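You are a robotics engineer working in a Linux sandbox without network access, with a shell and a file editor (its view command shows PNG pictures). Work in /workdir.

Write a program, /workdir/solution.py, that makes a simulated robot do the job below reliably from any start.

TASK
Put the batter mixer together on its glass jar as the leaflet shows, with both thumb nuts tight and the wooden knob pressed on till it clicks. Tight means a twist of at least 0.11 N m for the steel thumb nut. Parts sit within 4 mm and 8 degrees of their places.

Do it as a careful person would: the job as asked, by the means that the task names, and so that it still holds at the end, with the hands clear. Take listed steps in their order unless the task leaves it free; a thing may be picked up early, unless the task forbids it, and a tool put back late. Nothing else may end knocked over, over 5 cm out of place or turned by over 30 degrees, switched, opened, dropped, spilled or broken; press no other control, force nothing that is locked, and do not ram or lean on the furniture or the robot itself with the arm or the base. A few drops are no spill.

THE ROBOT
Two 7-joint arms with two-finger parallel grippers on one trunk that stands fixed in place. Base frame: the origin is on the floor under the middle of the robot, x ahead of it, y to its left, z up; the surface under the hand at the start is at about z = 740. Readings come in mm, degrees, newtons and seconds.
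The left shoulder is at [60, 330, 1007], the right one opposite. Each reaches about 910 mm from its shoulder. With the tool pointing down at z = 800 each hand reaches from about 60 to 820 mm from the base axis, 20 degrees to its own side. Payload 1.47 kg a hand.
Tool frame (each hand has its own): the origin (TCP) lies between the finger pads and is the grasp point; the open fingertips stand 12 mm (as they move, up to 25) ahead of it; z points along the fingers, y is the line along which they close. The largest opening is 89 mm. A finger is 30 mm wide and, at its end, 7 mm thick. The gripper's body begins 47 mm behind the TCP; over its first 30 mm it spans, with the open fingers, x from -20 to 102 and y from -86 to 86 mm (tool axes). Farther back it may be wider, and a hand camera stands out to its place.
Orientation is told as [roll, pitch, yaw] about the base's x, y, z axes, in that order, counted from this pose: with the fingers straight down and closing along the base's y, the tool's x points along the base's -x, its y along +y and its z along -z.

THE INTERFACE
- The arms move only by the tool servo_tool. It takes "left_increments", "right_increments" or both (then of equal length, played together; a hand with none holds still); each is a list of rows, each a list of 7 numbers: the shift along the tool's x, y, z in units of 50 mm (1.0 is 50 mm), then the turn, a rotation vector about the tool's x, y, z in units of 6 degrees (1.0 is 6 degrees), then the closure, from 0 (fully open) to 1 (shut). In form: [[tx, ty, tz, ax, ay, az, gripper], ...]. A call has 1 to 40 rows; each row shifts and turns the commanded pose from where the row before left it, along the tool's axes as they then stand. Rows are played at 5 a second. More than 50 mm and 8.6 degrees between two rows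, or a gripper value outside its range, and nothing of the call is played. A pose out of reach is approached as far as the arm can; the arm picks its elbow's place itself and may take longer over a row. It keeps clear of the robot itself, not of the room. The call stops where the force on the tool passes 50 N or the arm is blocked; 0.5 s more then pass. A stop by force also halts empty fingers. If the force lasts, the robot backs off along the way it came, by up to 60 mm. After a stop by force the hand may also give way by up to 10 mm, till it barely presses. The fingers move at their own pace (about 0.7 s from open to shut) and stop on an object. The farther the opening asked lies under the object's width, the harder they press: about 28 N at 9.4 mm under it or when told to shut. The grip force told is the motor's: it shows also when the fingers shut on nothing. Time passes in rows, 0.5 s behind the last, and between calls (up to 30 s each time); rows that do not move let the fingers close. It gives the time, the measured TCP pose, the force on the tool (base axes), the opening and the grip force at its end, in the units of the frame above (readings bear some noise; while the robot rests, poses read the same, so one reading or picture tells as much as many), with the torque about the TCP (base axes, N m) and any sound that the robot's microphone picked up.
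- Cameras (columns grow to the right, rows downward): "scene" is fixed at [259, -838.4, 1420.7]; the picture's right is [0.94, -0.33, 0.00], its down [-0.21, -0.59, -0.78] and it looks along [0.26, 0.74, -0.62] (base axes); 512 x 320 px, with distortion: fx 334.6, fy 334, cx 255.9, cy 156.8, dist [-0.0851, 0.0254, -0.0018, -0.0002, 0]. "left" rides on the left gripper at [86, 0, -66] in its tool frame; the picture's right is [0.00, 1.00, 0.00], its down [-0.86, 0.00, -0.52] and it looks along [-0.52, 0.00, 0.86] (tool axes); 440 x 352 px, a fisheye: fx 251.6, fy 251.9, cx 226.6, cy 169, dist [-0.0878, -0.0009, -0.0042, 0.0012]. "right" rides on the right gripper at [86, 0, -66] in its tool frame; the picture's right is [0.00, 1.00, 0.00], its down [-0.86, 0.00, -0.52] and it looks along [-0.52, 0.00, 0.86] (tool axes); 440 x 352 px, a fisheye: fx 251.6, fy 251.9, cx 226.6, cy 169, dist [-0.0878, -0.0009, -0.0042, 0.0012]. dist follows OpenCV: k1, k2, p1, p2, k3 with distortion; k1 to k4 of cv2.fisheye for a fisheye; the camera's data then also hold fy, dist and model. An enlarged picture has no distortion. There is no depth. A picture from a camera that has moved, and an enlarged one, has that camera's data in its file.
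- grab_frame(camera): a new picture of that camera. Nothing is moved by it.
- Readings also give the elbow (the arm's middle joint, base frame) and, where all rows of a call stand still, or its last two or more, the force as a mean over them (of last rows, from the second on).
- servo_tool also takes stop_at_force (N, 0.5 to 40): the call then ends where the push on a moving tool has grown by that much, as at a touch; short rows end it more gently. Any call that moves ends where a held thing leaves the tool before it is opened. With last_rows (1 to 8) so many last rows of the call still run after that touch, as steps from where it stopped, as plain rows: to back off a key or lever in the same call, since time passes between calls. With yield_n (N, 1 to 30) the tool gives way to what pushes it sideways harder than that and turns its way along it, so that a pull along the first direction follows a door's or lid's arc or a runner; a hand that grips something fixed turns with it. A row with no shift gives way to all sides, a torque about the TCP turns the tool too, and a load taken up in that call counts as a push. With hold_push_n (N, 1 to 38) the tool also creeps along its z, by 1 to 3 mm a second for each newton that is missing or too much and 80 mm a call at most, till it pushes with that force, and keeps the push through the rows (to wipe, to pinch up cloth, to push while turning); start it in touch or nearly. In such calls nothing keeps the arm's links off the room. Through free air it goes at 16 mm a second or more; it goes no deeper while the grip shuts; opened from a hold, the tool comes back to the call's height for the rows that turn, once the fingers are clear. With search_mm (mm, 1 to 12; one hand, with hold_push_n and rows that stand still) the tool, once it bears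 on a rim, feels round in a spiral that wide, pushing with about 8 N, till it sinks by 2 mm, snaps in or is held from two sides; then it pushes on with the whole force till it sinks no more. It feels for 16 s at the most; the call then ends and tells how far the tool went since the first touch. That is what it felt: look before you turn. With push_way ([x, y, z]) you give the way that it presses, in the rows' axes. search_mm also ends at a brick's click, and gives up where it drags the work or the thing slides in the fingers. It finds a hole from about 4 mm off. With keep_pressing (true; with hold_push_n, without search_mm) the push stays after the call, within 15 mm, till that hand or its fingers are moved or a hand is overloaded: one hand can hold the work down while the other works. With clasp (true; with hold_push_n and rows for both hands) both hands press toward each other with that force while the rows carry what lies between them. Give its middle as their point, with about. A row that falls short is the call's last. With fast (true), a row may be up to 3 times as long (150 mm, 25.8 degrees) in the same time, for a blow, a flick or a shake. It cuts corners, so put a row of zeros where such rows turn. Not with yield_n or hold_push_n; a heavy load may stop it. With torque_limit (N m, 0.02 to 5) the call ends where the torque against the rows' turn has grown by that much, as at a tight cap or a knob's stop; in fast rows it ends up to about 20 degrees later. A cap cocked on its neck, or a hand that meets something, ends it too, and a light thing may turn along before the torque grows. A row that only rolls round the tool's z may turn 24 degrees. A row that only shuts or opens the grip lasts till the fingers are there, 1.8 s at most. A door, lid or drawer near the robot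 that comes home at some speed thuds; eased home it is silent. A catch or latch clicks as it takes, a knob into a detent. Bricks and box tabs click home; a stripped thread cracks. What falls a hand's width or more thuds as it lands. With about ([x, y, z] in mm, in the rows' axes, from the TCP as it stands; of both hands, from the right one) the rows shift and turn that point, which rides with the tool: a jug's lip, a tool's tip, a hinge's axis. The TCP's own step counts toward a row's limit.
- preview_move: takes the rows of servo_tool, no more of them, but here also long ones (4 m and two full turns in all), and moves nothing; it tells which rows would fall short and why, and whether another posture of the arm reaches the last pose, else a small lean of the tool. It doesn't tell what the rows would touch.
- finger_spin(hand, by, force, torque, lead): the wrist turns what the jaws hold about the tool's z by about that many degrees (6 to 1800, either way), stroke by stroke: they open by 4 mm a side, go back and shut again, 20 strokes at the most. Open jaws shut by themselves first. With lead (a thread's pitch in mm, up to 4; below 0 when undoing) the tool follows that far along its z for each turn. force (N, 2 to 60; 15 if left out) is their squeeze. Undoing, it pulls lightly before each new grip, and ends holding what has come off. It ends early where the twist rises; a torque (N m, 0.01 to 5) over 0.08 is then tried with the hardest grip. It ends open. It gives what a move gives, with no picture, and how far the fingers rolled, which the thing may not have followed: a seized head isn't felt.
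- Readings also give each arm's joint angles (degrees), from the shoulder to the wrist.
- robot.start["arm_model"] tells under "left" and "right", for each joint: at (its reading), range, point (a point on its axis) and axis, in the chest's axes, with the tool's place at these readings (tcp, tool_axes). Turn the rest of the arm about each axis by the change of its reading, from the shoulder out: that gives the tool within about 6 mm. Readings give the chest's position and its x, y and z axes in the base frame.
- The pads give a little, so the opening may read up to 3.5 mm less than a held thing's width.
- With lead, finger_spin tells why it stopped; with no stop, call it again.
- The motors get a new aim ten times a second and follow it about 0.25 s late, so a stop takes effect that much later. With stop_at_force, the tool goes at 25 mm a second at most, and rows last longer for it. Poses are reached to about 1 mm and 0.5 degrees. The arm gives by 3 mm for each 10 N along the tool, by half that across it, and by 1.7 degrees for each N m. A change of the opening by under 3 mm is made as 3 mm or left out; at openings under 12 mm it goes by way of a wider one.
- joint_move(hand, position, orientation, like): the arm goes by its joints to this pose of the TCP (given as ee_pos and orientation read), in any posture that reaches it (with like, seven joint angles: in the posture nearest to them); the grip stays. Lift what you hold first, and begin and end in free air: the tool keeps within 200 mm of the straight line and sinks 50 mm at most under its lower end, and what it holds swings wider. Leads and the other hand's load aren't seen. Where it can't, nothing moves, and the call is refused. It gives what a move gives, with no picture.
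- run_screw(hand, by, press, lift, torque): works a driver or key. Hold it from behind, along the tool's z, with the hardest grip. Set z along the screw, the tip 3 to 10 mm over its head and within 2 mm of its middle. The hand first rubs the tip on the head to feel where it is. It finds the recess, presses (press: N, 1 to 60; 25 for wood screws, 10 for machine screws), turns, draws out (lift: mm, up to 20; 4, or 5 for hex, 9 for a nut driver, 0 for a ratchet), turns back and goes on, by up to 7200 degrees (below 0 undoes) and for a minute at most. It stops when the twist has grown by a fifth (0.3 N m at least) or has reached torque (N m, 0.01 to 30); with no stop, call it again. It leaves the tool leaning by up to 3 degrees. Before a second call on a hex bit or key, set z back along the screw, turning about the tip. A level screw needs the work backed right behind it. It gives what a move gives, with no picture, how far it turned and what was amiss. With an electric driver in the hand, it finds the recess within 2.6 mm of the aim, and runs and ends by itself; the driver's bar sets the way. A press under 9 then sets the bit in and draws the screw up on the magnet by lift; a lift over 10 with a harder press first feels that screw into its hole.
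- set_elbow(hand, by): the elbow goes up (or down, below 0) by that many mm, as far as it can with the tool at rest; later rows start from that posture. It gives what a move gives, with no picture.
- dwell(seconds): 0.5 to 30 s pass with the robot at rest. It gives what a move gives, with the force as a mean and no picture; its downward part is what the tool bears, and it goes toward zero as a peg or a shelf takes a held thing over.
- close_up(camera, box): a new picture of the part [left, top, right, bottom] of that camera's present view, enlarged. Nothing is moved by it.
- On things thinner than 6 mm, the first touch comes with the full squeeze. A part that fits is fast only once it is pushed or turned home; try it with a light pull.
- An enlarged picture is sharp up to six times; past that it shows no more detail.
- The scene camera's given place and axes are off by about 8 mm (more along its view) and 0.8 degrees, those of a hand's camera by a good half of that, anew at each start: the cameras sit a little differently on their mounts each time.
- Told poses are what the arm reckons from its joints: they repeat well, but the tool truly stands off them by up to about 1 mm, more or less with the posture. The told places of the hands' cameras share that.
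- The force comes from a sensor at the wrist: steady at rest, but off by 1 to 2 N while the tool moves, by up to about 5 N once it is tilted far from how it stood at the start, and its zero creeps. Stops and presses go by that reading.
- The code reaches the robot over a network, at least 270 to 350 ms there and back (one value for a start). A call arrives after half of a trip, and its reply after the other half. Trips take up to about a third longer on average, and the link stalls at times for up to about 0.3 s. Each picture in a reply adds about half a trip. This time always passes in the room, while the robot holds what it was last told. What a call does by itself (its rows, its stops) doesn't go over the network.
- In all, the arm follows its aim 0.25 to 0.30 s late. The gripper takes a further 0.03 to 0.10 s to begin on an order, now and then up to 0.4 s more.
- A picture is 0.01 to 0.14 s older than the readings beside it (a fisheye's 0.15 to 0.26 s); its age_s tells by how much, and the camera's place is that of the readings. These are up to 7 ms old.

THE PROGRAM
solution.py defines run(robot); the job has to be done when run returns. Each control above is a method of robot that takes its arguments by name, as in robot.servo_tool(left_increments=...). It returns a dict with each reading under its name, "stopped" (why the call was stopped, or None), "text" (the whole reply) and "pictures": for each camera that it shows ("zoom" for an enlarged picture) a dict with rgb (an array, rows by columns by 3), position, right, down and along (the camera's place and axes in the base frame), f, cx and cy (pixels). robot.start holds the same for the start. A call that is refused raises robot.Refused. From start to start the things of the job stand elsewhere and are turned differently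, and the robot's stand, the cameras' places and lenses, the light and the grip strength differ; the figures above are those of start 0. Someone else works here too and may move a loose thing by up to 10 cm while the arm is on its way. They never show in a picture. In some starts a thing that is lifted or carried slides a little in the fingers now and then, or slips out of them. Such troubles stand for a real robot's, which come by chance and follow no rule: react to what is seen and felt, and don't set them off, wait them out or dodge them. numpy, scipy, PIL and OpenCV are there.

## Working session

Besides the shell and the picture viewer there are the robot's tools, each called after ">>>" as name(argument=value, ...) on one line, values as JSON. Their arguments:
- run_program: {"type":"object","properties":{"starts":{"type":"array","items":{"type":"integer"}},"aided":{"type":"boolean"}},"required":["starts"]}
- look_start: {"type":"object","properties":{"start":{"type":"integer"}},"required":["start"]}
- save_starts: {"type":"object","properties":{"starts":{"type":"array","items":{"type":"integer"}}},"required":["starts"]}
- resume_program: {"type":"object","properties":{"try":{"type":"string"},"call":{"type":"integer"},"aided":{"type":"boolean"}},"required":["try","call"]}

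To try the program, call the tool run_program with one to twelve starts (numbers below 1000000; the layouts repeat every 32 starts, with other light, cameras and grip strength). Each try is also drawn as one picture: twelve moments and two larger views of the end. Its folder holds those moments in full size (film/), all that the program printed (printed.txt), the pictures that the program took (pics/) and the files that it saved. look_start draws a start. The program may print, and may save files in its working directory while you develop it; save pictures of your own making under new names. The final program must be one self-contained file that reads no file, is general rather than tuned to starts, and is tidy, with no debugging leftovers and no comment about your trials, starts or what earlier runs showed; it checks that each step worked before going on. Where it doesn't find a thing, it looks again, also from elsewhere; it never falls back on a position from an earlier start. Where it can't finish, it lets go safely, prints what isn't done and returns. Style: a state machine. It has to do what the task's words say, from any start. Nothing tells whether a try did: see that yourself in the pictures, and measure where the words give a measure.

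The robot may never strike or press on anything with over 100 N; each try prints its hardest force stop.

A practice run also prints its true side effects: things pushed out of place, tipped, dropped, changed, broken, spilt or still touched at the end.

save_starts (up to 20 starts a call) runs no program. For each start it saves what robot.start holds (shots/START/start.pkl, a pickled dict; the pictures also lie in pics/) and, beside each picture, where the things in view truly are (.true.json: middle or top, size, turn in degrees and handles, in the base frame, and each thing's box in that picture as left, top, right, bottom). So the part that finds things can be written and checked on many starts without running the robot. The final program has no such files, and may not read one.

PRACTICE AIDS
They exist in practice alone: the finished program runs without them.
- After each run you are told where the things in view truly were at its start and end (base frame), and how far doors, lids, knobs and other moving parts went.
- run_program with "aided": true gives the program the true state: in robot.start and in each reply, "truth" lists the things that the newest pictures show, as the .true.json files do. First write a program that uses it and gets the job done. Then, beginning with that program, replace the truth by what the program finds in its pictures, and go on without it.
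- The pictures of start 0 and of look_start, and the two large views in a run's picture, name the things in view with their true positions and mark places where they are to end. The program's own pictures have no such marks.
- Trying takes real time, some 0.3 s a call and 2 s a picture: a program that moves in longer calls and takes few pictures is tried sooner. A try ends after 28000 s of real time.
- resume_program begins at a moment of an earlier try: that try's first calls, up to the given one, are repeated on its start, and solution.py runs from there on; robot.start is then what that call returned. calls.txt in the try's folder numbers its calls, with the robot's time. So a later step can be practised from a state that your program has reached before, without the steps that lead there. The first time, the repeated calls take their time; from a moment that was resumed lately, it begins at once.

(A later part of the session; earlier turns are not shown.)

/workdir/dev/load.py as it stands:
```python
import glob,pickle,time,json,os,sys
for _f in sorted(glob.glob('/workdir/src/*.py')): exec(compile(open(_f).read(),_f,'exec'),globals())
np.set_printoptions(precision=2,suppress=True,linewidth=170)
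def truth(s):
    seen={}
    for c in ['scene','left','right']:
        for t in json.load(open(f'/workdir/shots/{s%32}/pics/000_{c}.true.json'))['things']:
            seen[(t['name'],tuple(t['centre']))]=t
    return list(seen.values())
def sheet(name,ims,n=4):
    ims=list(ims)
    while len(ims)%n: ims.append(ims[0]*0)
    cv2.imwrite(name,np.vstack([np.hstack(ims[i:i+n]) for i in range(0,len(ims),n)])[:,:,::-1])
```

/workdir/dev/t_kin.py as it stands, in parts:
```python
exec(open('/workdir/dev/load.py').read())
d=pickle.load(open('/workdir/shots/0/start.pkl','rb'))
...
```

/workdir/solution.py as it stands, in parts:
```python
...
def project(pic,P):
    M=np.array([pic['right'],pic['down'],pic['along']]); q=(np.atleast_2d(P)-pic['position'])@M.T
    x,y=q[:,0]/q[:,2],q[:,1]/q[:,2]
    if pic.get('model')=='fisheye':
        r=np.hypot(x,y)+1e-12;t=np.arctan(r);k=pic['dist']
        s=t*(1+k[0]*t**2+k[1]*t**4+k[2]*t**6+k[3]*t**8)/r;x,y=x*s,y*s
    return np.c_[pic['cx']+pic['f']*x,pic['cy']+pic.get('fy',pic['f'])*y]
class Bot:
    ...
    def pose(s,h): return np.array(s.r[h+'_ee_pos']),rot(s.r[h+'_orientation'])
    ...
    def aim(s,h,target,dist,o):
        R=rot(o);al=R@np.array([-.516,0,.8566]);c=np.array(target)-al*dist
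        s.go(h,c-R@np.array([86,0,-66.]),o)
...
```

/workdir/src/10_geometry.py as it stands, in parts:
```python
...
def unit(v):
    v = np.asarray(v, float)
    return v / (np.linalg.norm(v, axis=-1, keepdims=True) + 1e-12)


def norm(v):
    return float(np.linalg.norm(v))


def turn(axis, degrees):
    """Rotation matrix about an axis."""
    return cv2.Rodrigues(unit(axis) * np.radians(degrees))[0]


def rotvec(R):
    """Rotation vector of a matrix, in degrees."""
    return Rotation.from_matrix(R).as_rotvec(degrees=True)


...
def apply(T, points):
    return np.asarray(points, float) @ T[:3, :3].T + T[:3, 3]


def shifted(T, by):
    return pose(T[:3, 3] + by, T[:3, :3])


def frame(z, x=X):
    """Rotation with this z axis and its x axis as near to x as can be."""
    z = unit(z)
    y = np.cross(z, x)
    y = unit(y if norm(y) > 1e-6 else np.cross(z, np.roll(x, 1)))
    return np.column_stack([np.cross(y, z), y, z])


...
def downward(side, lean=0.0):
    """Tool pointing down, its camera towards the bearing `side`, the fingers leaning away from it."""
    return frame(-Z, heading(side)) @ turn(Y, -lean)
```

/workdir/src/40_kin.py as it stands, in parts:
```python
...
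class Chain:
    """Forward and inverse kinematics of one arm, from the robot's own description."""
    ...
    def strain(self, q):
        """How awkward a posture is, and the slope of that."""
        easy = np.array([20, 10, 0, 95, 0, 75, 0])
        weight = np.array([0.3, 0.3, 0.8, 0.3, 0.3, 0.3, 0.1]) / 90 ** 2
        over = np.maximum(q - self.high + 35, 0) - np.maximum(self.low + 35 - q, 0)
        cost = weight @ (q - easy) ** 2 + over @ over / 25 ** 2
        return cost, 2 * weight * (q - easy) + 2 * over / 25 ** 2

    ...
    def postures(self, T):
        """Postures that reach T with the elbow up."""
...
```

```bash
cd /workdir
cat > src/20_shape.py <<'EOF'
# ---------------------------------------------------------------- shapes

def ring(radius, z, at=(0, 0), n=40, phase=0.0):
    a = np.radians(phase) + np.arange(n) * 2 * np.pi / n
    return np.column_stack([at[0] + radius * np.cos(a), at[1] + radius * np.sin(a), np.full(n, float(z))])


def square(side, z, at=(0, 0)):
    return ring(side / 2 ** 0.5, z, at, 4, 45)


def slot(x0, x1, radius, z):
    """Outline of a bar along x with round ends."""
    a = np.radians(np.linspace(-90, 90, 13))
    end = np.column_stack([radius * np.cos(a), radius * np.sin(a), np.zeros(13)])
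    return np.vstack([end + [x1, 0, z], -end + [x0, 0, z]])


def teeth(count, root, tip, root_width, tip_width, z, phase=0.0):
    foot = (root ** 2 - root_width ** 2 / 4) ** 0.5
    tooth = np.array([[foot, -root_width / 2, z], [tip, -tip_width / 2, z],
                      [tip, tip_width / 2, z], [foot, root_width / 2, z]])
    return np.vstack([tooth @ turn(Z, phase + 360 * i / count).T for i in range(count)])


class Shape:
    """A rigid thing as triangles, which hide, and points on the edges that a camera may see.

    Each edge point has the edge's direction and the normals of the two faces that meet there.
    A sharp edge shows whenever one of them faces the camera, any other only as an outline.
    """

    def __init__(self, step):
        self.step = step
        self.triangles = np.zeros((0, 3, 3))
        self.edges = np.zeros((0, 4, 3))
        self.sharp = np.zeros(0, bool)

    def _edges(self, starts, ends, normals, others, sharp):
        for a, b, n, m, s in zip(starts, ends, normals, others, np.broadcast_to(sharp, len(starts))):
            count = max(1, round(norm(b - a) / self.step))
            rows = [[a + (b - a) * (i + 0.5) / count, unit(b - a), n, m] for i in range(count)]
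            self.edges = np.concatenate([self.edges, rows])
            self.sharp = np.r_[self.sharp, [s] * count]

    def solid(self, rings, smooth=False, caps=(True, True)):
        """Add the body spanned by these rings; a cap that is False is buried in another body."""
        rings = np.array(rings)
        ahead = np.roll(rings, -1, axis=1)
        axis = unit(np.cross(rings[0], ahead[0]).sum(0))
        sides = unit(np.cross(ahead[:-1] - rings[:-1], rings[1:] - rings[:-1]))
        faces = [np.broadcast_to(-axis, rings[0].shape), *sides, np.broadcast_to(axis, rings[0].shape)]
        for i in range(len(rings)):
            if (i > 0 or caps[0]) and (i < len(rings) - 1 or caps[1]):
                self._edges(rings[i], ahead[i], faces[i], faces[i + 1], (faces[i] * faces[i + 1]).sum(1) < 0.93)
        for i, side in enumerate(sides):
            before = np.roll(side, 1, axis=0)
            self._edges(rings[i], rings[i + 1], side, before, ((side * before).sum(1) < 0.8) & (not smooth))
            self._faces(rings[i], ahead[i], ahead[i + 1])
            self._faces(rings[i], ahead[i + 1], rings[i + 1])
        self._faces(ahead[0], rings[0], rings[0].mean(0))
        self._faces(rings[-1], ahead[-1], rings[-1].mean(0))
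        return self

    def _faces(self, *corners):
        self.triangles = np.concatenate([self.triangles, np.stack(np.broadcast_arrays(*corners), axis=1)])

    def round(self, profile, at=(0, 0), n=24, caps=(True, True)):
        """Add a turned body from (radius, z) pairs."""
        return self.solid([ring(r, z, at, n) for r, z in profile], True, caps)

    def wire(self, path, radius):
        for a, b in zip(path[:-1], path[1:]):
            T = pose(a, frame(b - a))
            self.solid([apply(T, ring(radius, z, n=8)) for z in (0, norm(b - a))], True, (False, False))
        return self

    def hole(self, outline, normal=Z):
        """Add the mouth of a hole in a flat face."""
        normals = np.broadcast_to(normal, outline.shape)
        self._edges(outline, np.roll(outline, -1, axis=0), normals, normals, True)
        return self

    def outline(self, eye):
        """Indices of the edge points that face an eye, given in the shape's frame."""
        look = unit(eye - self.edges[:, 0])
        a, b = (look * self.edges[:, 2]).sum(1), (look * self.edges[:, 3]).sum(1)
        shown = np.where(self.sharp, np.maximum(a, b) > 0.02, a * b < 0)
        return np.flatnonzero(shown & (np.abs((look * self.edges[:, 1]).sum(1)) < 0.95))

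    def hides(self, eye, points):
        """Which points, given in the shape's frame, lie behind it as seen from the eye."""
        a, b, c = (self.triangles - eye).transpose(1, 0, 2)
        normal = np.cross(b - a, c - a)
        depth = (normal * a).sum(1)
        front = depth < 0
        a, b, c, normal, depth = a[front], b[front], c[front], normal[front], depth[front]
        rays = points - eye
        inside = (rays @ np.cross(a, b).T <= 0) & (rays @ np.cross(b, c).T <= 0) & (rays @ np.cross(c, a).T <= 0)
        short = rays - 0.6 * unit(rays)
        return (inside & (short @ normal.T < depth)).any(1)
EOF
cat > src/30_vision.py <<'EOF'
# ---------------------------------------------------------------- vision

def camera_pose(picture):
    R = np.column_stack([picture["right"], picture["down"], picture["along"]])
    return pose(picture["position"], frame(R[:, 2], R[:, 0]))


def lens_project(lens, q):
    """Pixels of points, given in the camera's frame, through a picture's lens."""
    x, y = q[..., 0] / q[..., 2], q[..., 1] / q[..., 2]
    if lens.get("model") == "fisheye":
        r = np.hypot(x, y) + 1e-9
        t = np.arctan(r)
        scale = t * (1 + sum(k * t ** (2 * i + 2) for i, k in enumerate(lens["dist"]))) / r
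        x, y = x * scale, y * scale
    return np.stack([lens["cx"] + lens["f"] * x, lens["cy"] + lens.get("fy", lens["f"]) * y], axis=-1)


def sample(image, pixels):
    pixels = np.asarray(pixels, np.float32)
    return cv2.remap(image, pixels[..., 0], pixels[..., 1], cv2.INTER_LINEAR, borderMode=cv2.BORDER_REPLICATE)


class View:
    """An enlarged picture with the place of its camera, and the things that are in the way."""

    def __init__(self, picture, tool, correction, screens=()):
        self.rgb = picture["rgb"]
        self.lens = {key: picture[key] for key in ("f", "cx", "cy")}
        self.told, self.tool, self.screens = camera_pose(picture), tool, list(screens)
        self.camera = self.told @ correction
        tone = np.log(cv2.GaussianBlur(self.rgb.astype(np.float32), (0, 0), 0.9) + 20)
        self.tone = tone @ np.float32([[0.33, 0.9, 0.5], [0.33, -0.9, 0.5], [0.33, 0, -1]])
        self.dx = cv2.Sobel(self.tone, cv2.CV_32F, 1, 0, scale=0.125)
        self.dy = cv2.Sobel(self.tone, cv2.CV_32F, 0, 1, scale=0.125)
        self.grain = float(np.median(np.sqrt((self.dx ** 2 + self.dy ** 2).sum(2))))

    @property
    def eye(self):
        return self.camera[:3, 3]

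    def project(self, points):
        return lens_project(self.lens, apply(inv(self.camera), points))

    def ray(self, pixel):
        pixel = np.asarray(pixel, float)
        flat = (pixel - [self.lens["cx"], self.lens["cy"]]) / self.lens["f"]
        return unit(np.concatenate([flat, np.ones(flat.shape[:-1] + (1,))], axis=-1) @ self.camera[:3, :3].T)

    def on_level(self, pixel, z):
        ray = self.ray(pixel)
        return self.eye + ray * (z - self.eye[2]) / ray[..., 2:]

    def scale(self, point):
        """Pixels per millimetre at a point."""
        return self.lens["f"] / apply(inv(self.camera), point)[2]

    def inside(self, pixels, margin=3):
        return ((pixels > margin) & (pixels < np.array(self.rgb.shape[1::-1]) - 1 - margin)).all(-1)

    def visible(self, shape, T):
        """Edge points of a shape at T that this view shows: places, pixels and normals in the picture."""
        eye = apply(inv(T), self.eye)
        edges = shape.edges[shape.outline(eye)]
        edges = edges[~shape.hides(eye, edges[:, 0])]
        points = apply(T, edges[:, 0])
        keep = self.inside(self.project(points))
        for screen, at in self.screens:
            keep &= ~screen.hides(apply(inv(at), self.eye), apply(inv(at), points))
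        points, along = points[keep], edges[keep, 1] @ T[:3, :3].T
        pixels = self.project(points)
        tangents = unit(self.project(points + 0.1 * along) - pixels)
        return points, pixels, tangents[:, ::-1] * [1, -1]

    def edge_profile(self, pixels, normals, reach):
        """Strength of the picture's edges across each normal, at whole pixels from -reach to reach."""
        steps = np.arange(-reach, reach + 1)[None, :, None]
        at = pixels[:, None] + steps * normals[:, None]
        side = normals[:, None, ::-1] * [1.2, -1.2]
        dx = (sample(self.dx, at - side) + sample(self.dx, at + side)) / 2
        dy = (sample(self.dy, at - side) + sample(self.dy, at + side)) / 2
        nx, ny = normals[:, 0, None, None], normals[:, 1, None, None]
        across, along = ((dx * nx + dy * ny) ** 2).sum(2), ((dy * nx - dx * ny) ** 2).sum(2)
        return np.sqrt(across) * (across / (across + along + 1e-12)) ** 2

    def match(self, pixels, normals, reach):
        """Offset along each normal to the likeliest edge within reach, and the trust in it."""
        steps = int(np.ceil(reach)) + 2
        profile = self.edge_profile(pixels, normals, steps)
        left, middle, right = profile[:, :-2], profile[:, 1:-1], profile[:, 2:]
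        offsets = np.arange(1 - steps, steps) + 0.5 * (right - left) / np.maximum(2 * middle - left - right, 1e-9)
        trust = middle ** 2 / (middle ** 2 + (0.008 + 2.5 * self.grain) ** 2) * (middle > left) * (middle >= right)
        best = (trust * np.sqrt(middle) * np.exp(-(np.minimum(np.abs(offsets), 99) / reach) ** 2)).argmax(1)
        rows = np.arange(len(best))
        return np.clip(offsets[rows, best], -steps, steps), trust[rows, best]


def twist(step, about):
    """Small motion from (shift, turn in radians) about a point."""
    R = cv2.Rodrigues(np.array(step[3:], float))[0]
    return pose(about + step[:3] - R @ about, R)


def edge_terms(view, shape, T, reach):
    """Misfit in mm of the visible edge points, their weights, the points and the misfit's direction."""
    points, pixels, normals = view.visible(shape, T)
    if len(points) < 4:
        return np.zeros(0), np.zeros(0), np.zeros((0, 3)), np.zeros((0, 3))
    scale = view.scale(T[:3, 3])
    reach = max(reach * scale, 1.6)
    offsets, trust = view.match(pixels, normals, reach)
    local = apply(inv(view.camera), points)
    slope = np.column_stack([normals, -(normals * local[:, :2]).sum(1) / local[:, 2]])
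    slope = slope * (view.lens["f"] / local[:, 2:] / scale) @ view.camera[:3, :3].T
    return offsets / scale, trust / (1 + (offsets / (0.5 * reach)) ** 2) ** 2, points, slope
EOF
cat > src/45_arm.py <<'EOF'
# ---------------------------------------------------------------- one arm

TOOL_AT_REST = np.diag([-1.0, 1.0, -1.0])
FULL_GAP = 88.8


def tip_length(gap):
    """How far the fingertips stand ahead of the TCP."""
    return float(np.interp(gap, [0, 8, 22, 36, 53, 71, 89], [24.2, 25, 25, 24.4, 22.4, 18.3, 12.3]))


class Trouble(Exception):
    """A step did not work out as planned."""


class Arm:
    def __init__(self, link, name):
        start = link.reply
        self.link, self.name = link, name
        self.chain = Chain(start["arm_model"][name], pose(start["chest position"], np.array(start["chest axes"]).T))
        self.lens = start["pictures"][name]
        self.mount = inv(self.tool) @ camera_pose(self.lens)
        self.correction = np.eye(4)
        self.aim, self.closure = self.tool, 0.0

    def read(self, key):
        return np.array(self.link.reply[f"{self.name}_{key}"], float)

    @property
    def tool(self):
        R = Rotation.from_euler("xyz", self.read("orientation"), degrees=True).as_matrix()
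        return pose(self.read("ee_pos"), R @ TOOL_AT_REST)

    @property
    def gap(self):
        return float(self.read("finger_gap"))

    def swing(self, T, q):
        """Go to T by the joints."""
        angles = Rotation.from_matrix(T[:3, :3] @ TOOL_AT_REST).as_euler("xyz", degrees=True)
        self.link.call("joint_move", hand=self.name, position=T[:3, 3].tolist(),
                       orientation=angles.tolist(), like=q.tolist())
        self.aim = T

    def line(self, T, step=40.0, rest=0, **options):
        """Move the commanded pose straight to T. Gives the reason if the move was stopped."""
        shift, spin = T[:3, 3] - self.aim[:3, 3], rotvec(self.aim[:3, :3].T @ T[:3, :3])
        count = min(int(max(norm(shift) / step, norm(spin) / min(8, 2 + step / 2))) + 1, 40 - rest)
        rows = [[*(shift @ self.aim[:3, :3] @ turn(spin, norm(spin) * i / count) / count / 50),
                 *(spin / count / 6), self.closure] for i in range(count)]
        rows += [[0] * 6 + [self.closure]] * rest
        stopped = self.link.call("servo_tool", **{f"{self.name}_increments": np.array(rows).tolist()}, **options)
        self.aim = self.tool if stopped else T
        return stopped

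    def look(self, point, radius):
        """Enlarged picture of the ball round a point."""
        local = apply(inv(self.tool @ self.mount @ self.correction), point)
        flat = local[:2] / local[2]
        half = radius / local[2] * np.sqrt(1 + flat ** 2)
        corners = lens_project(self.lens, np.array([[*(flat + half * s), 1] for s in ((-1, 0), (0, -1), (1, 0), (0, 1))]))
        box = [corners[0, 0], corners[1, 1], corners[2, 0], corners[3, 1]]
        self.link.call("close_up", camera=self.name, box=[float(v) for v in box])
        return View(self.link.picture, self.tool, self.correction)


class Link:
    """The robot and its latest readings."""

    def __init__(self, robot):
        self.robot, self.reply, self.picture = robot, dict(robot.start), None

    def call(self, control, **arguments):
        reply = getattr(self.robot, control)(**arguments)
        self.reply.update(reply)
        self.picture = reply["pictures"].get("zoom")
        return reply["stopped"]
EOF
cat > dev/x_cal.py <<'EOF'
import pickle,json
def run(robot):
    link=Link(robot);A={h:Arm(link,h) for h in('left','right')}
    th=robot.start['truth']
    def go(a,T):
        qs=a.chain.postures(T)
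        if not qs: print('no ik',T[:3,3]);return False
        q=min(qs,key=lambda q:a.chain.strain(q)[0])
        try: a.swing(T,q)
        except robot.Refused as e: print('refused',e);return False
        p0=a.tool[:3,3]-T[:3,3];link.call('dwell',seconds=.5)
        print(np.round(q),np.round(a.read('joint angles')-q),np.round(p0,2),np.round(a.tool[:3,3]-T[:3,3],2),link.reply['time_s'])
        return True
    for h,s in(('left',1),('right',-1)): go(A[h],pose([330,480*s,1100],downward(0)))
    out=[]
    for h,s,names in(('left',1,['plate','beater','crank','jar']),('right',-1,['bridge','brass','red','nut','knob','jar'])):
        a=A[h]
        for n in names:
            t=[t for t in th if n in t['name']][0];c=np.array(t['centre']);rad=max(t['size'])*.56+6
            V=[(0,31,200),(90,15,190),(-90,15,190),(170,0,200),(45,0,190),(-45,-10,210)]
            if n in('plate','bridge'): V+=[(0,0,200),(0,31,300),(135,25,260),(-135,25,220)]
            if n=='jar': V=[(0,31,260),(90,15,260),(-90,15,260),(0,0,280)];rad=78
            for side,lean,d in V:
                R=downward(side,-lean);al=R@a.mount[:3,2]
                T=pose(c-al*d-R@a.mount[:3,3],R)
                if T[2,3]<(915 if n=='jar' or norm(T[:2,3]-[565,-80])<150 else 835): 
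                    T[:3,3]-=al*((915 if n=='jar' or norm(T[:2,3]-[565,-80])<150 else 835)-T[2,3])/-al[2]
                a.aim=a.tool;a.line(shifted(a.tool,[0,0,max(0,960-a.tool[2,3])]))
                if go(a,shifted(T,[0,0,max(0,960-T[2,3])])):
                    a.line(T,rest=2)
                    v=a.look(c,rad);out.append((h,n,t,link.picture,a.tool))
        a.line(shifted(a.tool,[0,0,60]));go(a,pose([330,480*s,1100],downward(0)))
    pickle.dump((out,{h:A[h].mount for h in A}),open('out.pkl','wb'))
EOF
cat src/*.py dev/x_cal.py > solution.py; python3 -c "
import numpy as np
exec(open('dev/load.py').read())
print(downward(0,-31)[:3,:3], downward(0,-31)@np.array([-.516,0,.8566]))"
```

```text
[[ 0.86  0.    0.52]
 [ 0.   -1.    0.  ]
 [ 0.52  0.   -0.86]] [-0.  0. -1.]
```

```bash
cd /workdir && python3 - <<'EOF'
import re
s=open('src/10_geometry.py').read()
s=s.replace('''its camera towards the bearing `side`, the fingers leaning away from it."""''','''its camera towards the bearing `side` and its fingers leaning that way."""''').replace('turn(Y, -lean)','turn(Y, lean)')
open('src/10_geometry.py','w').write(s)
s=open('dev/x_cal.py').read().replace('downward(side,-lean)','downward(side,lean)');open('dev/x_cal.py','w').write(s)
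EOF
cat src/*.py dev/x_cal.py > solution.py
```

```text
(no output)
```

>>> run_program(starts=[0], aided=true)

```text
start 0: the program ran to its end; ended at 575 s after 322 calls; force stops 0; side effects: none; picture: runs/007_start0/film.png
truly, at the start (base frame, mm): wire beater middle [600.0, 112.0, 771.0], turned -89.0 degrees; wire beater middle [661.0, 49.0, 771.0], turned -81.0 degrees; cream gear plate middle [454.0, 204.0, 775.0], turned 150.0 degrees; small brass gear middle [629.0, -327.0, 758.0], turned 141.0 degrees; small brass gear middle [610.0, -276.0, 758.0], turned 177.0 degrees; large red gear middle [580.0, -392.0, 779.0], turned -116.0 degrees; green bridge middle [570.0, -280.0, 764.0], turned -90.0 degrees; green crank middle [396.0, 2.0, 767.0], turned -178.0 degrees; steel thumb nut middle [548.0, -495.0, 759.0], turned 65.0 degrees; steel thumb nut middle [684.0, -435.0, 759.0], turned -1.0 degrees; wooden crank knob middle [488.0, -345.0, 764.0], turned 107.0 degrees; glass mixer jar middle [565.0, -80.0, 807.0], turned -90.0 degrees; oak parts board middle [545.0, -80.0, 754.0], turned -90.0 degrees
truly, at the end (base frame, mm): wire beater middle [600.0, 112.0, 771.0], turned -89.0 degrees; wire beater middle [661.0, 49.0, 771.0], turned -81.0 degrees; cream gear plate middle [454.0, 204.0, 775.0], turned 150.0 degrees; small brass gear middle [629.0, -327.0, 758.0], turned 141.0 degrees; small brass gear middle [610.0, -276.0, 758.0], turned 177.0 degrees; large red gear middle [580.0, -392.0, 779.0], turned -116.0 degrees; green bridge middle [570.0, -280.0, 764.0], turned -90.0 degrees; green crank middle [396.0, 2.0, 767.0], turned -178.0 degrees; steel thumb nut middle [548.0, -495.0, 759.0], turned 65.0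 degrees; steel thumb nut middle [684.0, -435.0, 759.0], turned -1.0 degrees; wooden crank knob middle [488.0, -345.0, 764.0], turned 107.0 degrees
   0.1 ] 379.6
[ -10.   14.   -5.  101.   17.   70. -111.] [ 0. -0. -0.  0. -0. -0.  0.] [ 0.3  -0.08 -0.3 ] [ 0.2   0.12 -0.2 ] 388.0
[  6.  10.  -6. 107. -16.  64.  97.] [ 1.  0. -2. -0.  0. -0. -0.] [-0.   -0.02  0.2 ] [ 0.1  -0.02  0.1 ] 398.4
[ 63.  49. -93. 105.  50.  83. 149.] [ 0. -1.  1.  0. -1. -1.  1.] [ 0.04 -0.35  0.6 ] [-0.06 -0.15  0.4 ] 406.9
[ -2.  12.  -5. 103.   1.  65. -52.] [ 2.  0. -2.  0.  1. -0. -0.] [ 0.01 -0.1  -0.5 ] [-0.19 -0.2  -0.6 ] 416.9
[-7. 24. -6. 85.  8. 80. 30.] [ 1. -0. -1.  0.  0. -0. -0.] [ 0.17 -0.18  0.4 ] [ 0.07 -0.18  0.3 ] 425.0
[-10. -14. -12. 144.  23.  22. -41.] [-3.  0.  3. -0.  1.  0. -1.] [-0.39 -0.3  -0.6 ] [-0.09 -0.2   0.5 ] 432.8
[ -20.   15.   -7.   99.   16.   74. -122.] [ 1.  0. -1. -0.  0.  0.  0.] [-0.2  -0.08  0.1 ] [-0.2   0.02  0.  ] 440.7
[ -3.   6.  -8. 113. -16.  59.  86.] [ 4. -0. -4.  0.  1. -0. -1.] [-0.3  -0.12  0.4 ] [-0.3  -0.22  0.3 ] 451.3
[ 54.  33. -86. 109.  35.  72. 146.] [ 0. -0.  0.  0. -0. -0. -0.] [ 0.04 -0.15 -0.1 ] [ 0.04 -0.25 -0.1 ] 459.4
[-11.  10.  -8. 106.   1.  64. -64.] [ 2.  0. -2.  0.  1.  0. -1.] [-0.49 -0.2   0.1 ] [-0.49 -0.3   0.  ] 470.0
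[-16.  24.  -8.  85.   7.  80.  20.] [ 1.  0. -2. -0.  0.  0. -0.] [-0.13  0.22 -0.6 ] [0.17 0.22 0.1 ] 478.3
[ 11. -36. -16. 161. -18.  23.  10.] [-1.  0.  1. -0.  1.  0. -1.] [0.11 0.3  0.3 ] [ 0.31 -0.1   0.2 ] 486.4
[  -3.   -5.   -8.  124.   16.   65. -108.] [ 2. -0. -2.  0. -0. -0.  0.] [-0.1  -0.08  0.1 ] [-0.2  -0.08  0.1 ] 495.1
[ 10.  -6.  -2. 126. -17.  64. 105.] [-5. -0.  5.  0.  1. -0. -1.] [ 0.2  -0.42  0.2 ] [ 0.1  -0.52  0.2 ] 505.8
[  77.  -34.  -68.  127.  -33.   70. -145.] [-0.  0.  0.  0.  0. -0. -0.] [ 0.04 -0.15 -0.1 ] [ 0.04 -0.15  0.  ] 517.3
[  4.  -6.  -5. 125.  -1.  61. -46.] [ 1.  0. -1. -0. -0.  0. -0.] [ 0.41 -0.2   0.3 ] [ 0.21 -0.1   0.5 ] 525.7
[ -2.   4.  -6. 112.   7.  72.  34.] [ 3.  0. -3. -0.  0.  0. -1.] [ 0.37 -0.08 -0.1 ] [0.27 0.12 0.  ] 533.9
[ 29.  -3.   2. 131. -33.  29.  57.] [-9. -0.  9.  0.  1. -0. -1.] [-0.46  0.5   0.01] [-0.46  0.5   0.11] 541.4
[ 19.  14.   3. 101.  15.  60. -75.] [-4. -0.  4.  0. -1. -0.  1.] [-0.2  -0.05  0.49] [-0.2  -0.15  0.49] 549.7
[ 33.  24.  -2.  84. -12.  80. 124.] [ 1. -0. -1.  0.  0. -1. -0.] [ 0.3  -0.45 -0.31] [ 0.2  -0.45 -0.31] 559.5
[24. 29.  0. 76. -0. 76. 24.] [-2.  0.  3. -0. -1. -0.  1.] [-0.08 -0.   -0.15] [ 0.02 -0.    0.25] 567.2
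[-12. -33. -12. 124.  -7.  88. -22.] [ 0.  0. -0. -0. -0. -0. -0.] [-0.8 -0.4  0. ] [ 0.  -0.4  0. ] 574.3
```

```bash
cd /workdir; head -30 runs/007_start0/printed.txt | cut -c1-200
```

```text
[-12. -33. -12. 124.  -7.  88. -22.] [ 0. -0.  0.  0. -0. -0. -0.] [-0.2 -0.2 -0.3] [-0.2 -0.2 -0.3] 4.7
[-12. -33. -12. 124.  -7.  88. -22.] [ 0. -0. -0.  0. -0. -0.  0.] [ 0.2 -0.1 -0.1] [0.2 0.1 0.1] 9.8
[ 29. -36.  -6. 160. -31.  30.  47.] [-1.  0.  1. -0.  1.  0. -0.] [0.11 0.16 0.  ] [ 0.11 -0.14  0.1 ] 14.6
[ 25.  -4.   1. 122. -14.  69. 122.] [-2. -0.  2.  0.  0. -0.  0.] [-0.06  0.22  0.  ] [-0.16  0.22  0.  ] 22.6
[ 13. -13.  -4. 133.  16.  58. -89.] [ 1. -0. -1.  0. -0. -0.  0.] [-0.24  0.18  0.4 ] [-0.24  0.08  0.4 ] 33.1
[  91.  -34.  -63.  130.  -32.   70. -146.] [-1.  1.  1.  0.  1. -1. -1.] [-0.03  0.18 -0.1 ] [ 0.07  0.28 -0.1 ] 41.0
[ 17.  -9.  -0. 128.  -0.  61.  61.] [ 2.  0. -2. -0. -0.  0.  0.] [-0.02 -0.21 -0.2 ] [ 0.18 -0.11  0.  ] 51.2
[ 22.   4.  -0. 112.  -4.  73. -21.] [-1.  0.  1.  0. -0.  0.  0.] [-0.1 -0.4 -0.1] [-0.3 -0.3 -0.2] 59.4
[ 18.  -7.  -0. 126.  -0.  61.  17.] [ 0. -0. -0.  0. -0. -0.  0.] [0.   0.66 0.2 ] [0.1  0.36 0.2 ] 66.3
[ 27. -38.  -4. 159. -27.  32.  43.] [ 0.  0. -0. -0. -1.  0.  1.] [-0.01 -0.06  0.12] [0.09 0.04 0.02] 73.2
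[ 62.  17. -43. 101.   0.  89. 153.] [-2. -1.  2.  0. -1. -0.  1.] [-0.28  0.29  0.2 ] [-0.38  0.29  0.1 ] 81.2
[   6.    4.   -2.  113.   19.   80. -137.] [ 11.   0. -11.  -0.   1.   1.  -0.] [ 0.02  0.22 -0.3 ] [ 0.02  0.52 -0.2 ] 92.7
[ 26.   0.   0. 129. -31.  26.  50.] [ 5.  0. -5.  0. -0. -0.  0.] [-0.19  0.16 -0.1 ] [-0.09  0.16 -0.1 ] 102.3
[ 30.  30.  -2.  77. -12.  80. 121.] [ 1. -0. -2.  0.  1. -0. -1.] [0.34 0.02 0.1 ] [0.24 0.02 0.1 ] 110.3
[ 13.  17.   3.  98.  15.  62. -81.] [ 0. -0. -0.  0. -0.  0.  0.] [-0.14  0.28  0.3 ] [-0.24  0.08  0.1 ] 120.9
[ -24.   31.   59.   93.  -27.   72. -150.] [ 1. -1. -1.  0.  1. -0. -0.] [ 0.37  0.38 -0.1 ] [ 0.27  0.28 -0.2 ] 129.1
[21. 23. -0. 87.  0. 69. 66.] [-1. -0.  1.  0. -1. -0.  0.] [-0.42 -0.31  0.5 ] [-0.42 -0.31  0.4 ] 139.8
[ 25.  42.   0.  56.  -3.  91. -20.] [-0. -0.  1.  0. -1. -0.  0.] [ 0.3 -0.2  0. ] [ 0.2  0.  -0.2] 148.1
[ 45. -15.  12. 140. -35.  42.  81.] [-1. -0.  1.  0.  1. -0. -0.] [-0.49  0.36 -0.2 ] [-0.19  0.46 -0.3 ] 156.7
[ 50.  11.  -0. 103. -10.  78. 143.] [-1. -0.  1.  0. -0. -0.  0.] [ 0.64  0.12 -0.3 ] [ 0.44  0.32 -0.4 ] 164.5
[ 36.  -8.   3. 130.  16.  50. -61.] [ 2. -0. -2.  0. -0. -0.  0.] [-0.24  0.08  0.  ] [-0.24  0.08 -0.1 ] 175.1
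[  42.   -2.    4.  121.    0.   62. -145.] [ 1.  0. -1.  0. -0.  0.  0.] [-0.43 -0.42 -0.2 ] [-0.03 -0.12  0.2 ] 183.2
[ 38.   1.   5. 117.  -0.  62.  88.] [-2. -0.  2.  0.  0.  0. -0.] [-0.32 -0.01  0.4 ] [-0.32 -0.01  0.4 ] 194.3
[41. 23.  4. 86. -2. 81.  1.] [-1.  0.  1. -0. -1.  0.  0.] [ 0.26 -0.17  0.4 ] [ 0.16 -0.17  0.3 ] 202.5
[ 45.  16.   2. 105. -35.  42.  70.] [ 3. -0. -3.  0.  1. -0. -0.] [-0.26 -0.15 -0.08] [-0.16 -0.15  0.12] 209.9
no ik [566.54800051 -74.14633035 971.22467884]
[ 32.  30.   5.  79.  11.  63. -58.] [-1.  0.  2.  0. -1. -0.  1.] [ 0.05 -0.05 -0.32] [-0.05  0.05 -0.42] 219.5
no ik [623.47858412 -81.54400055 981.24564952]
[-12. -33. -12. 124.  -7.  88. -22.] [ 0. -0. -0.  0. -0. -0.  0.] [-1.3  0.7 -0.5] [-0.1  0.2  0. ] 228.0
[  6. -15.  -0. 147. -11.  18.  15.] [-1.  0.  1. -0.  1.  0. -1.] [-0.79 -0.   -0.8 ] [ 0.11 -0.1   0.  ] 232.9
```

```bash
cd /workdir && cat > dev/t_rect.py <<'EOF'
exec(open('/workdir/dev/load.py').read())
out,mount=pickle.load(open('/workdir/runs/007_start0/out.pkl','rb'))
print(mount)
def rect(v,c,z,half,yaw,n=560,grid=5):
    g=(np.arange(n)+.5-n/2)*2*half/n
    U,Vv=np.meshgrid(g,-g);P=np.stack([U,Vv,0*U],-1)@turn(Z,yaw).T+[c[0],c[1],z]
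    im=sample(v.rgb,v.project(P)).copy()
    for k in np.arange(-(half//grid)*grid,half,grid):
        p=int(k/half*n/2+n/2);cv2.line(im,(p,0),(p,8),(255,255,0));cv2.line(im,(0,n-p),(8,n-p),(255,255,0))
        if k%(2*grid)==0: cv2.putText(im,str(int(k)),(p-8,20),0,.35,(255,255,0));cv2.putText(im,str(int(k)),(10,n-p+4),0,.35,(255,255,0))
    return im
if __name__=='__main__':
  ims=[]
  for n,z,half in(('plate',758,70),('beater',771,70),('crank',764,40),('bridge',768,70),('brass',764,14),('red',764,28),('knob',764,22),('jar',775,70)):
    h,_,t,p,tool=[o for o in out if o[1]==n][0]
    print(n,p['f'],p['cx'],p['cy'])
    ims.append(rect(View(p,tool,np.eye(4)),t['centre'],z,half,t['yaw'],440))
  sheet('dev/m.png',ims)
EOF
python3 dev/t_rect.py
```

```text
{'left': array([[  0.  ,  -0.86,  -0.52,  86.  ],
       [  1.  ,   0.  ,   0.  ,  -1.6 ],
       [  0.  ,  -0.52,   0.86, -65.6 ],
       [  0.  ,   0.  ,   0.  ,   1.  ]]), 'right': array([[ -0.  ,  -0.86,  -0.52,  87.3 ],
       [  1.  ,  -0.  ,   0.  ,  -0.7 ],
       [ -0.  ,  -0.52,   0.86, -66.2 ],
       [  0.  ,   0.  ,   0.  ,   1.  ]])}
plate 536.2 218.3 221.3
beater 538.8 219.6 220.5
crank 949.6 220.1 221.1
bridge 537.3 220.4 220.3
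brass 1641.4 221.6 221.2
red 1197.7 222.2 221.5
knob 1641.4 212.4 224.9
jar 705.6 220.0 220.4
```

View /workdir/dev/m.png

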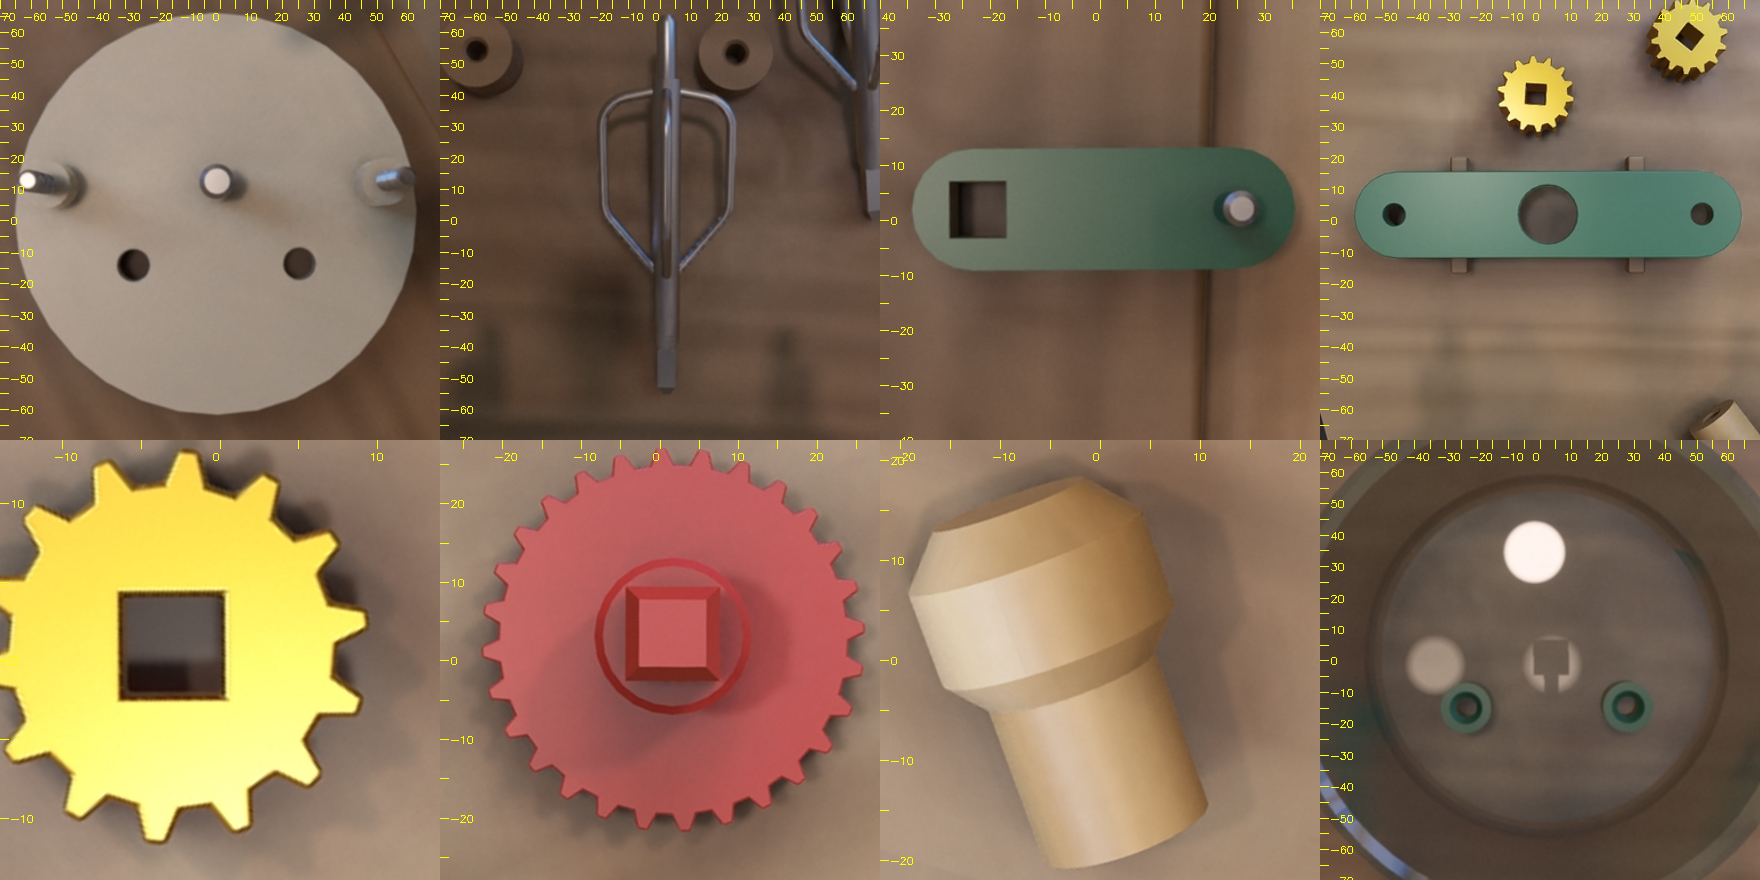

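```bash
cd /workdir && cat > dev/cad.py <<'EOF'
exec(open('/workdir/dev/load.py').read())
from scipy.optimize import least_squares
def B_plate(p):
    s=Shape(2.5).solid([ring(p['R'],0,n=p['_n'],phase=p['ph']),ring(p['R'],6,n=p['_n'],phase=p['ph'])],True)
    for k in(-1,1):
        s.hole(ring(p['hr'],6,(k*p['hx'],p['hy']),24))
        s.round([(p['sr'],6),(p['sr'],p['sz'])],(k*p['px'],p['py']),caps=(False,True))
        s.round([(p['tr'],p['sz']),(p['tr'],p['tz']-p['tc']),(p['tr2'],p['tz'])],(k*p['px'],p['py']),16,caps=(False,True))
    s.round([(p['cr'],6),(p['cr'],p['cz']-p['cc']),(p['cr2'],p['cz'])],(0,p['cy']),caps=(False,True))
    return s
P_plate=dict(R=63,_n=40,ph=0,hr=5,hx=26,hy=-15,sr=7.5,sz=20,px=50,py=10,tr=3,tz=46,tc=1.5,tr2=2,cr=5,cz=30,cc=1.5,cr2=3.5,cy=10)
def B_bridge(p):
    s=Shape(2).solid([slot(-p['L'],p['L'],p['W'],z) for z in(p['z0'],8)],True)
    for k in(-1,1): s.hole(ring(p['hr'],8,(k*p['hx'],0),24))
    return s.hole(ring(p['cr'],8,n=32))
P_bridge=dict(L=49,W=14,z0=0,hr=3.7,hx=50,cr=9.7)
def B_crank(p):
    s=Shape(1.5).solid([slot(-p['L'],p['L'],p['W'],z) for z in(0,p['H'])],True)
    s.hole(square(p['sq'],p['H'],(p['sx'],0)))
    return s.round([(p['r'],p['H']),(p['r'],p['z']-p['c']),(p['r2'],p['z'])],(p['px'],0),caps=(False,True))
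P_crank=dict(L=24,W=11,H=12,sq=10.5,sx=-24,r=3,z=30,c=1.2,r2=2,px=24)
def B_brass(p):
    s=Shape(.8).solid([teeth(14,p['root'],p['tip'],p['rw'],p['tw'],z,p['ph']) for z in(p['z0'],12)],True)
    return s.hole(square(p['sq'],12))
P_brass=dict(root=9.6,tip=11.6,rw=2.4,tw=1.1,ph=7,sq=6.4,z0=0)
def B_red(p):
    s=Shape(1.2).solid([teeth(p['_n'],p['root'],p['tip'],p['rw'],p['tw'],z,p['ph']) for z in(p['z0'],12)],True)
    s.round([(p['hr'],12),(p['hr'],p['hz']-p['hc']),(p['hr2'],p['hz'])],n=32,caps=(False,True))
    return s.solid([square(p['sq'],p['hz']),square(p['sq'],p['tz']-p['tc']),square(p['sq2'],p['tz'])],caps=(False,True))
P_red=dict(_n=30,root=21.8,tip=23.6,rw=2.6,tw=1.2,ph=1,z0=0,hr=8.5,hz=37,hc=1.5,hr2=7.5,sq=10,tz=54,tc=3,sq2=7)
def B_nut(p):
    s=Shape(1).solid([ring(p['R'],z,n=12,phase=p['_ph']) for z in(p['z0'],14)],True)
    return s.hole(ring(p['hr'],14,n=12,phase=p['_ph']))
P_nut=dict(R=13.5,_ph=0,z0=0,hr=3.9)
def B_knob(p):
    return Shape(1).round([(p['r0'],0),(p['r0'],p['z1']),(p['r1'],p['z2']),(p['r1'],p['z3']),(p['r2'],p['z4'])],n=32)
P_knob=dict(r0=8.5,z1=17,r1=12.5,z2=21,z3=30,r2=8,z4=36)
def B_beater(p):
    s=Shape(2).round([(p['r00'],0),(p['r0'],p['z0']),(p['r0'],p['z1'])],n=16,caps=(True,False))
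    s.round([(p['r1'],p['z1']),(p['r1'],p['z2'])],n=16)
    s.solid([square(p['sq'],p['z2']),square(p['sq'],p['z3']),square(p['sq2'],p['z4'])],caps=(False,True))
    path=np.array([[3.5,0,p['w0']],[p['wa'],0,p['w1']],[p['wr'],0,p['w2']],[p['wr'],0,p['w3']],[3.5,0,p['w4']]])
    for k in range(4): s.wire(path@turn(Z,90*k).T,p['w'])
    return s
P_beater=dict(r00=1,r0=2.5,z0=2.5,z1=19,r1=4,z2=108,sq=6,z3=121,sq2=2.5,z4=126,w0=22,wa=17,w1=24,wr=21,w2=29,w3=62,w4=81,w=1.3)
def B_jar(p):
    s=Shape(2)
    for k in(-1,1): s.round([(p['sr'],p['z0']),(p['sr'],p['sz'])],(k*p['sx'],p['sy']),caps=(False,True)).hole(ring(p['hr'],p['sz'],(k*p['sx'],p['sy']),24))
    s.hole(ring(p['R'],p['H'],n=64)).hole(ring(p['Ri'],p['H'],n=64)).hole(ring(p['Rb'],p['zb'],n=64))
    return s
P_jar=dict(sr=7.5,z0=5,sz=24,sx=26,sy=-15,hr=4.7,R=60,Ri=56,H=110,Rb=61,zb=5)
def draw(v,shape,T,col=(255,0,0),im=None):
    im=v.rgb.copy() if im is None else im
    for u in v.visible(shape,T)[1]: im[int(round(u[1])),int(round(u[0]))]=col
    return im
def fit(views,build,p,T,free=(),cal=False,reaches=(4,3,2,1.5,1,.7,.5,.4,.3,.3),wobble=True):
    """joint fit: pose, dims, camera correction; per view small shift with prior"""
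    p=dict(p);D=inv(views[0].told)@views[0].camera;nv=len(views);W=np.zeros((nv,3))
    for it,reach in enumerate(reaches):
        s=build(p);fr=list(free) if reach<=1.5 else []
        dS=[]
        for k in fr:
            s2=build({**p,k:p[k]+1e-3})
            if s2.edges.shape!=s.edges.shape: s2=build({**p,k:p[k]-1e-3});sg=-1
            else: sg=1
            dS.append(sg*(s2.edges[:,0]-s.edges[:,0])/1e-3)
        from scipy.spatial import cKDTree
        tree=cKDTree(s.edges[:,0]);N=12+len(fr)+3*nv;H=np.zeros((N,N));g=np.zeros(N);rs=[]
        for i,v in enumerate(views):
            v.camera=shifted(v.told@D,W[i])
            r,w,P,S=edge_terms(v,s,T,reach)
            if not len(r): continue
            idx=tree.query(apply(inv(T),P))[1]
            J=np.zeros((len(r),N));J[:,:3]=S;J[:,3:6]=np.cross(P-T[:3,3],S)
            if cal: J[:,6:9]=-S@v.camera[:3,:3];J[:,9:12]=-np.cross(P-v.eye,S)@v.camera[:3,:3]
            for j,d in enumerate(dS): J[:,12+j]=((d[idx]@T[:3,:3].T)*S).sum(1)
            if wobble: J[:,12+len(fr)+3*i:12+len(fr)+3*i+3]=-S
            w=w/max(.15,reach/2)**2/3
            H+=J.T@(J*w[:,None]);g+=J.T@(w*r);rs.append(np.sqrt((w*r*r).sum()/w.sum()))
        pr=np.r_[[1e-3]*3,[1]*3,[1/4.**2]*3,[1/.008**2]*3,[.5]*len(fr),[1/.25**2]*(3*nv)]
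        cur=np.r_[np.zeros(6),D[:3,3],np.radians(rotvec(D[:3,:3])),np.zeros(len(fr)),W.ravel()]
        if not cal: cur[6:12]=0
        x=np.linalg.solve(H+np.diag(pr),g-pr*cur)
        T=twist(x[:6],T[:3,3])@T;D=D@twist(x[6:12],np.zeros(3));W+=x[12+len(fr):].reshape(-1,3)
        for j,k in enumerate(fr): p[k]+=x[12+j]
    for i,v in enumerate(views): v.camera=shifted(v.told@D,W[i])
    return p,T,D,W,np.array(rs)
def show(p): return ' '.join(f'{k}={v:.2f}' for k,v in p.items())
EOF
cat > dev/t_cad.py <<'EOF'
exec(open('/workdir/dev/cad.py').read())
out,mount=pickle.load(open('/workdir/runs/007_start0/out.pkl','rb'))
Ds={};ims=[]
for n,b,p,dz in(('plate',B_plate,P_plate,23),('bridge',B_bridge,P_bridge,4)):
    oo=[o for o in out if o[1]==n];t=oo[0][2];vs=[View(o[3],o[4],np.eye(4)) for o in oo]
    T=pose(np.array(t['centre'])-[0,0,dz],turn(Z,t['yaw']))
    p,T,D,W,rs=fit(vs,b,p,T,[k for k in p if k[0]!='_'],True,reaches=(5,5,4,3,2,1.5,1.5,1,1,.7,.5,.5,.5))
    print(n,show(p));print(T[:3,3],rotvec(T[:3,:3]),'D',D[:3,3],rotvec(D[:3,:3]));print(W.T,rs)
    Ds[oo[0][0]]=D;ims+=[draw(v,b(p),T) for v in vs[:6:2]+[vs[5]]]
pickle.dump(Ds,open('dev/D0.pkl','wb'));sheet('dev/m.png',ims)
EOF
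time python3 dev/t_cad.py
```

```text
plate R=62.88 _n=40.00 ph=0.06 hr=4.82 hx=25.93 hy=-15.92 sr=7.04 sz=19.07 px=49.90 py=8.95 tr=2.91 tz=44.14 tc=1.10 tr2=2.30 cr=4.98 cz=28.24 cc=1.69 cr2=3.55 cy=8.99
[454.24 202.29 757.5 ] [  0.1    0.04 150.29] D [-0.96 -2.67 -1.86] [-0.62  0.07  0.23]
[[-0.15  0.05 -0.07 -0.02 -0.14  0.07  0.04  0.07  0.03  0.11]
 [ 0.   -0.11 -0.04 -0.07  0.08 -0.   -0.08  0.02  0.29 -0.08]
 [ 0.01  0.   -0.14  0.25  0.02  0.02 -0.07  0.09 -0.13 -0.04]] [0.1  0.11 0.11 0.11 0.11 0.11 0.11 0.1  0.11 0.1 ]
bridge L=48.72 W=14.01 z0=0.63 hr=3.54 hx=49.90 cr=9.57
[ 569.5 -281.   759.8] [ -0.21   0.1  -89.94] D [-1.62  2.28 -3.31] [0.01 0.01 0.06]
[[-0.07 -0.13 -0.15 -0.07 -0.16  0.22 -0.08  0.13  0.21  0.1 ]
 [ 0.02  0.13 -0.01 -0.1  -0.12 -0.06 -0.11  0.06  0.18 -0.01]
 [-0.03  0.04 -0.1   0.02  0.12  0.06 -0.02 -0.09  0.1  -0.1 ]] [0.08 0.07 0.06 0.06 0.08 0.07 0.07 0.08 0.1  0.06]
real	0m5.065s
user	0m6.356s
sys	0m0.285s
```

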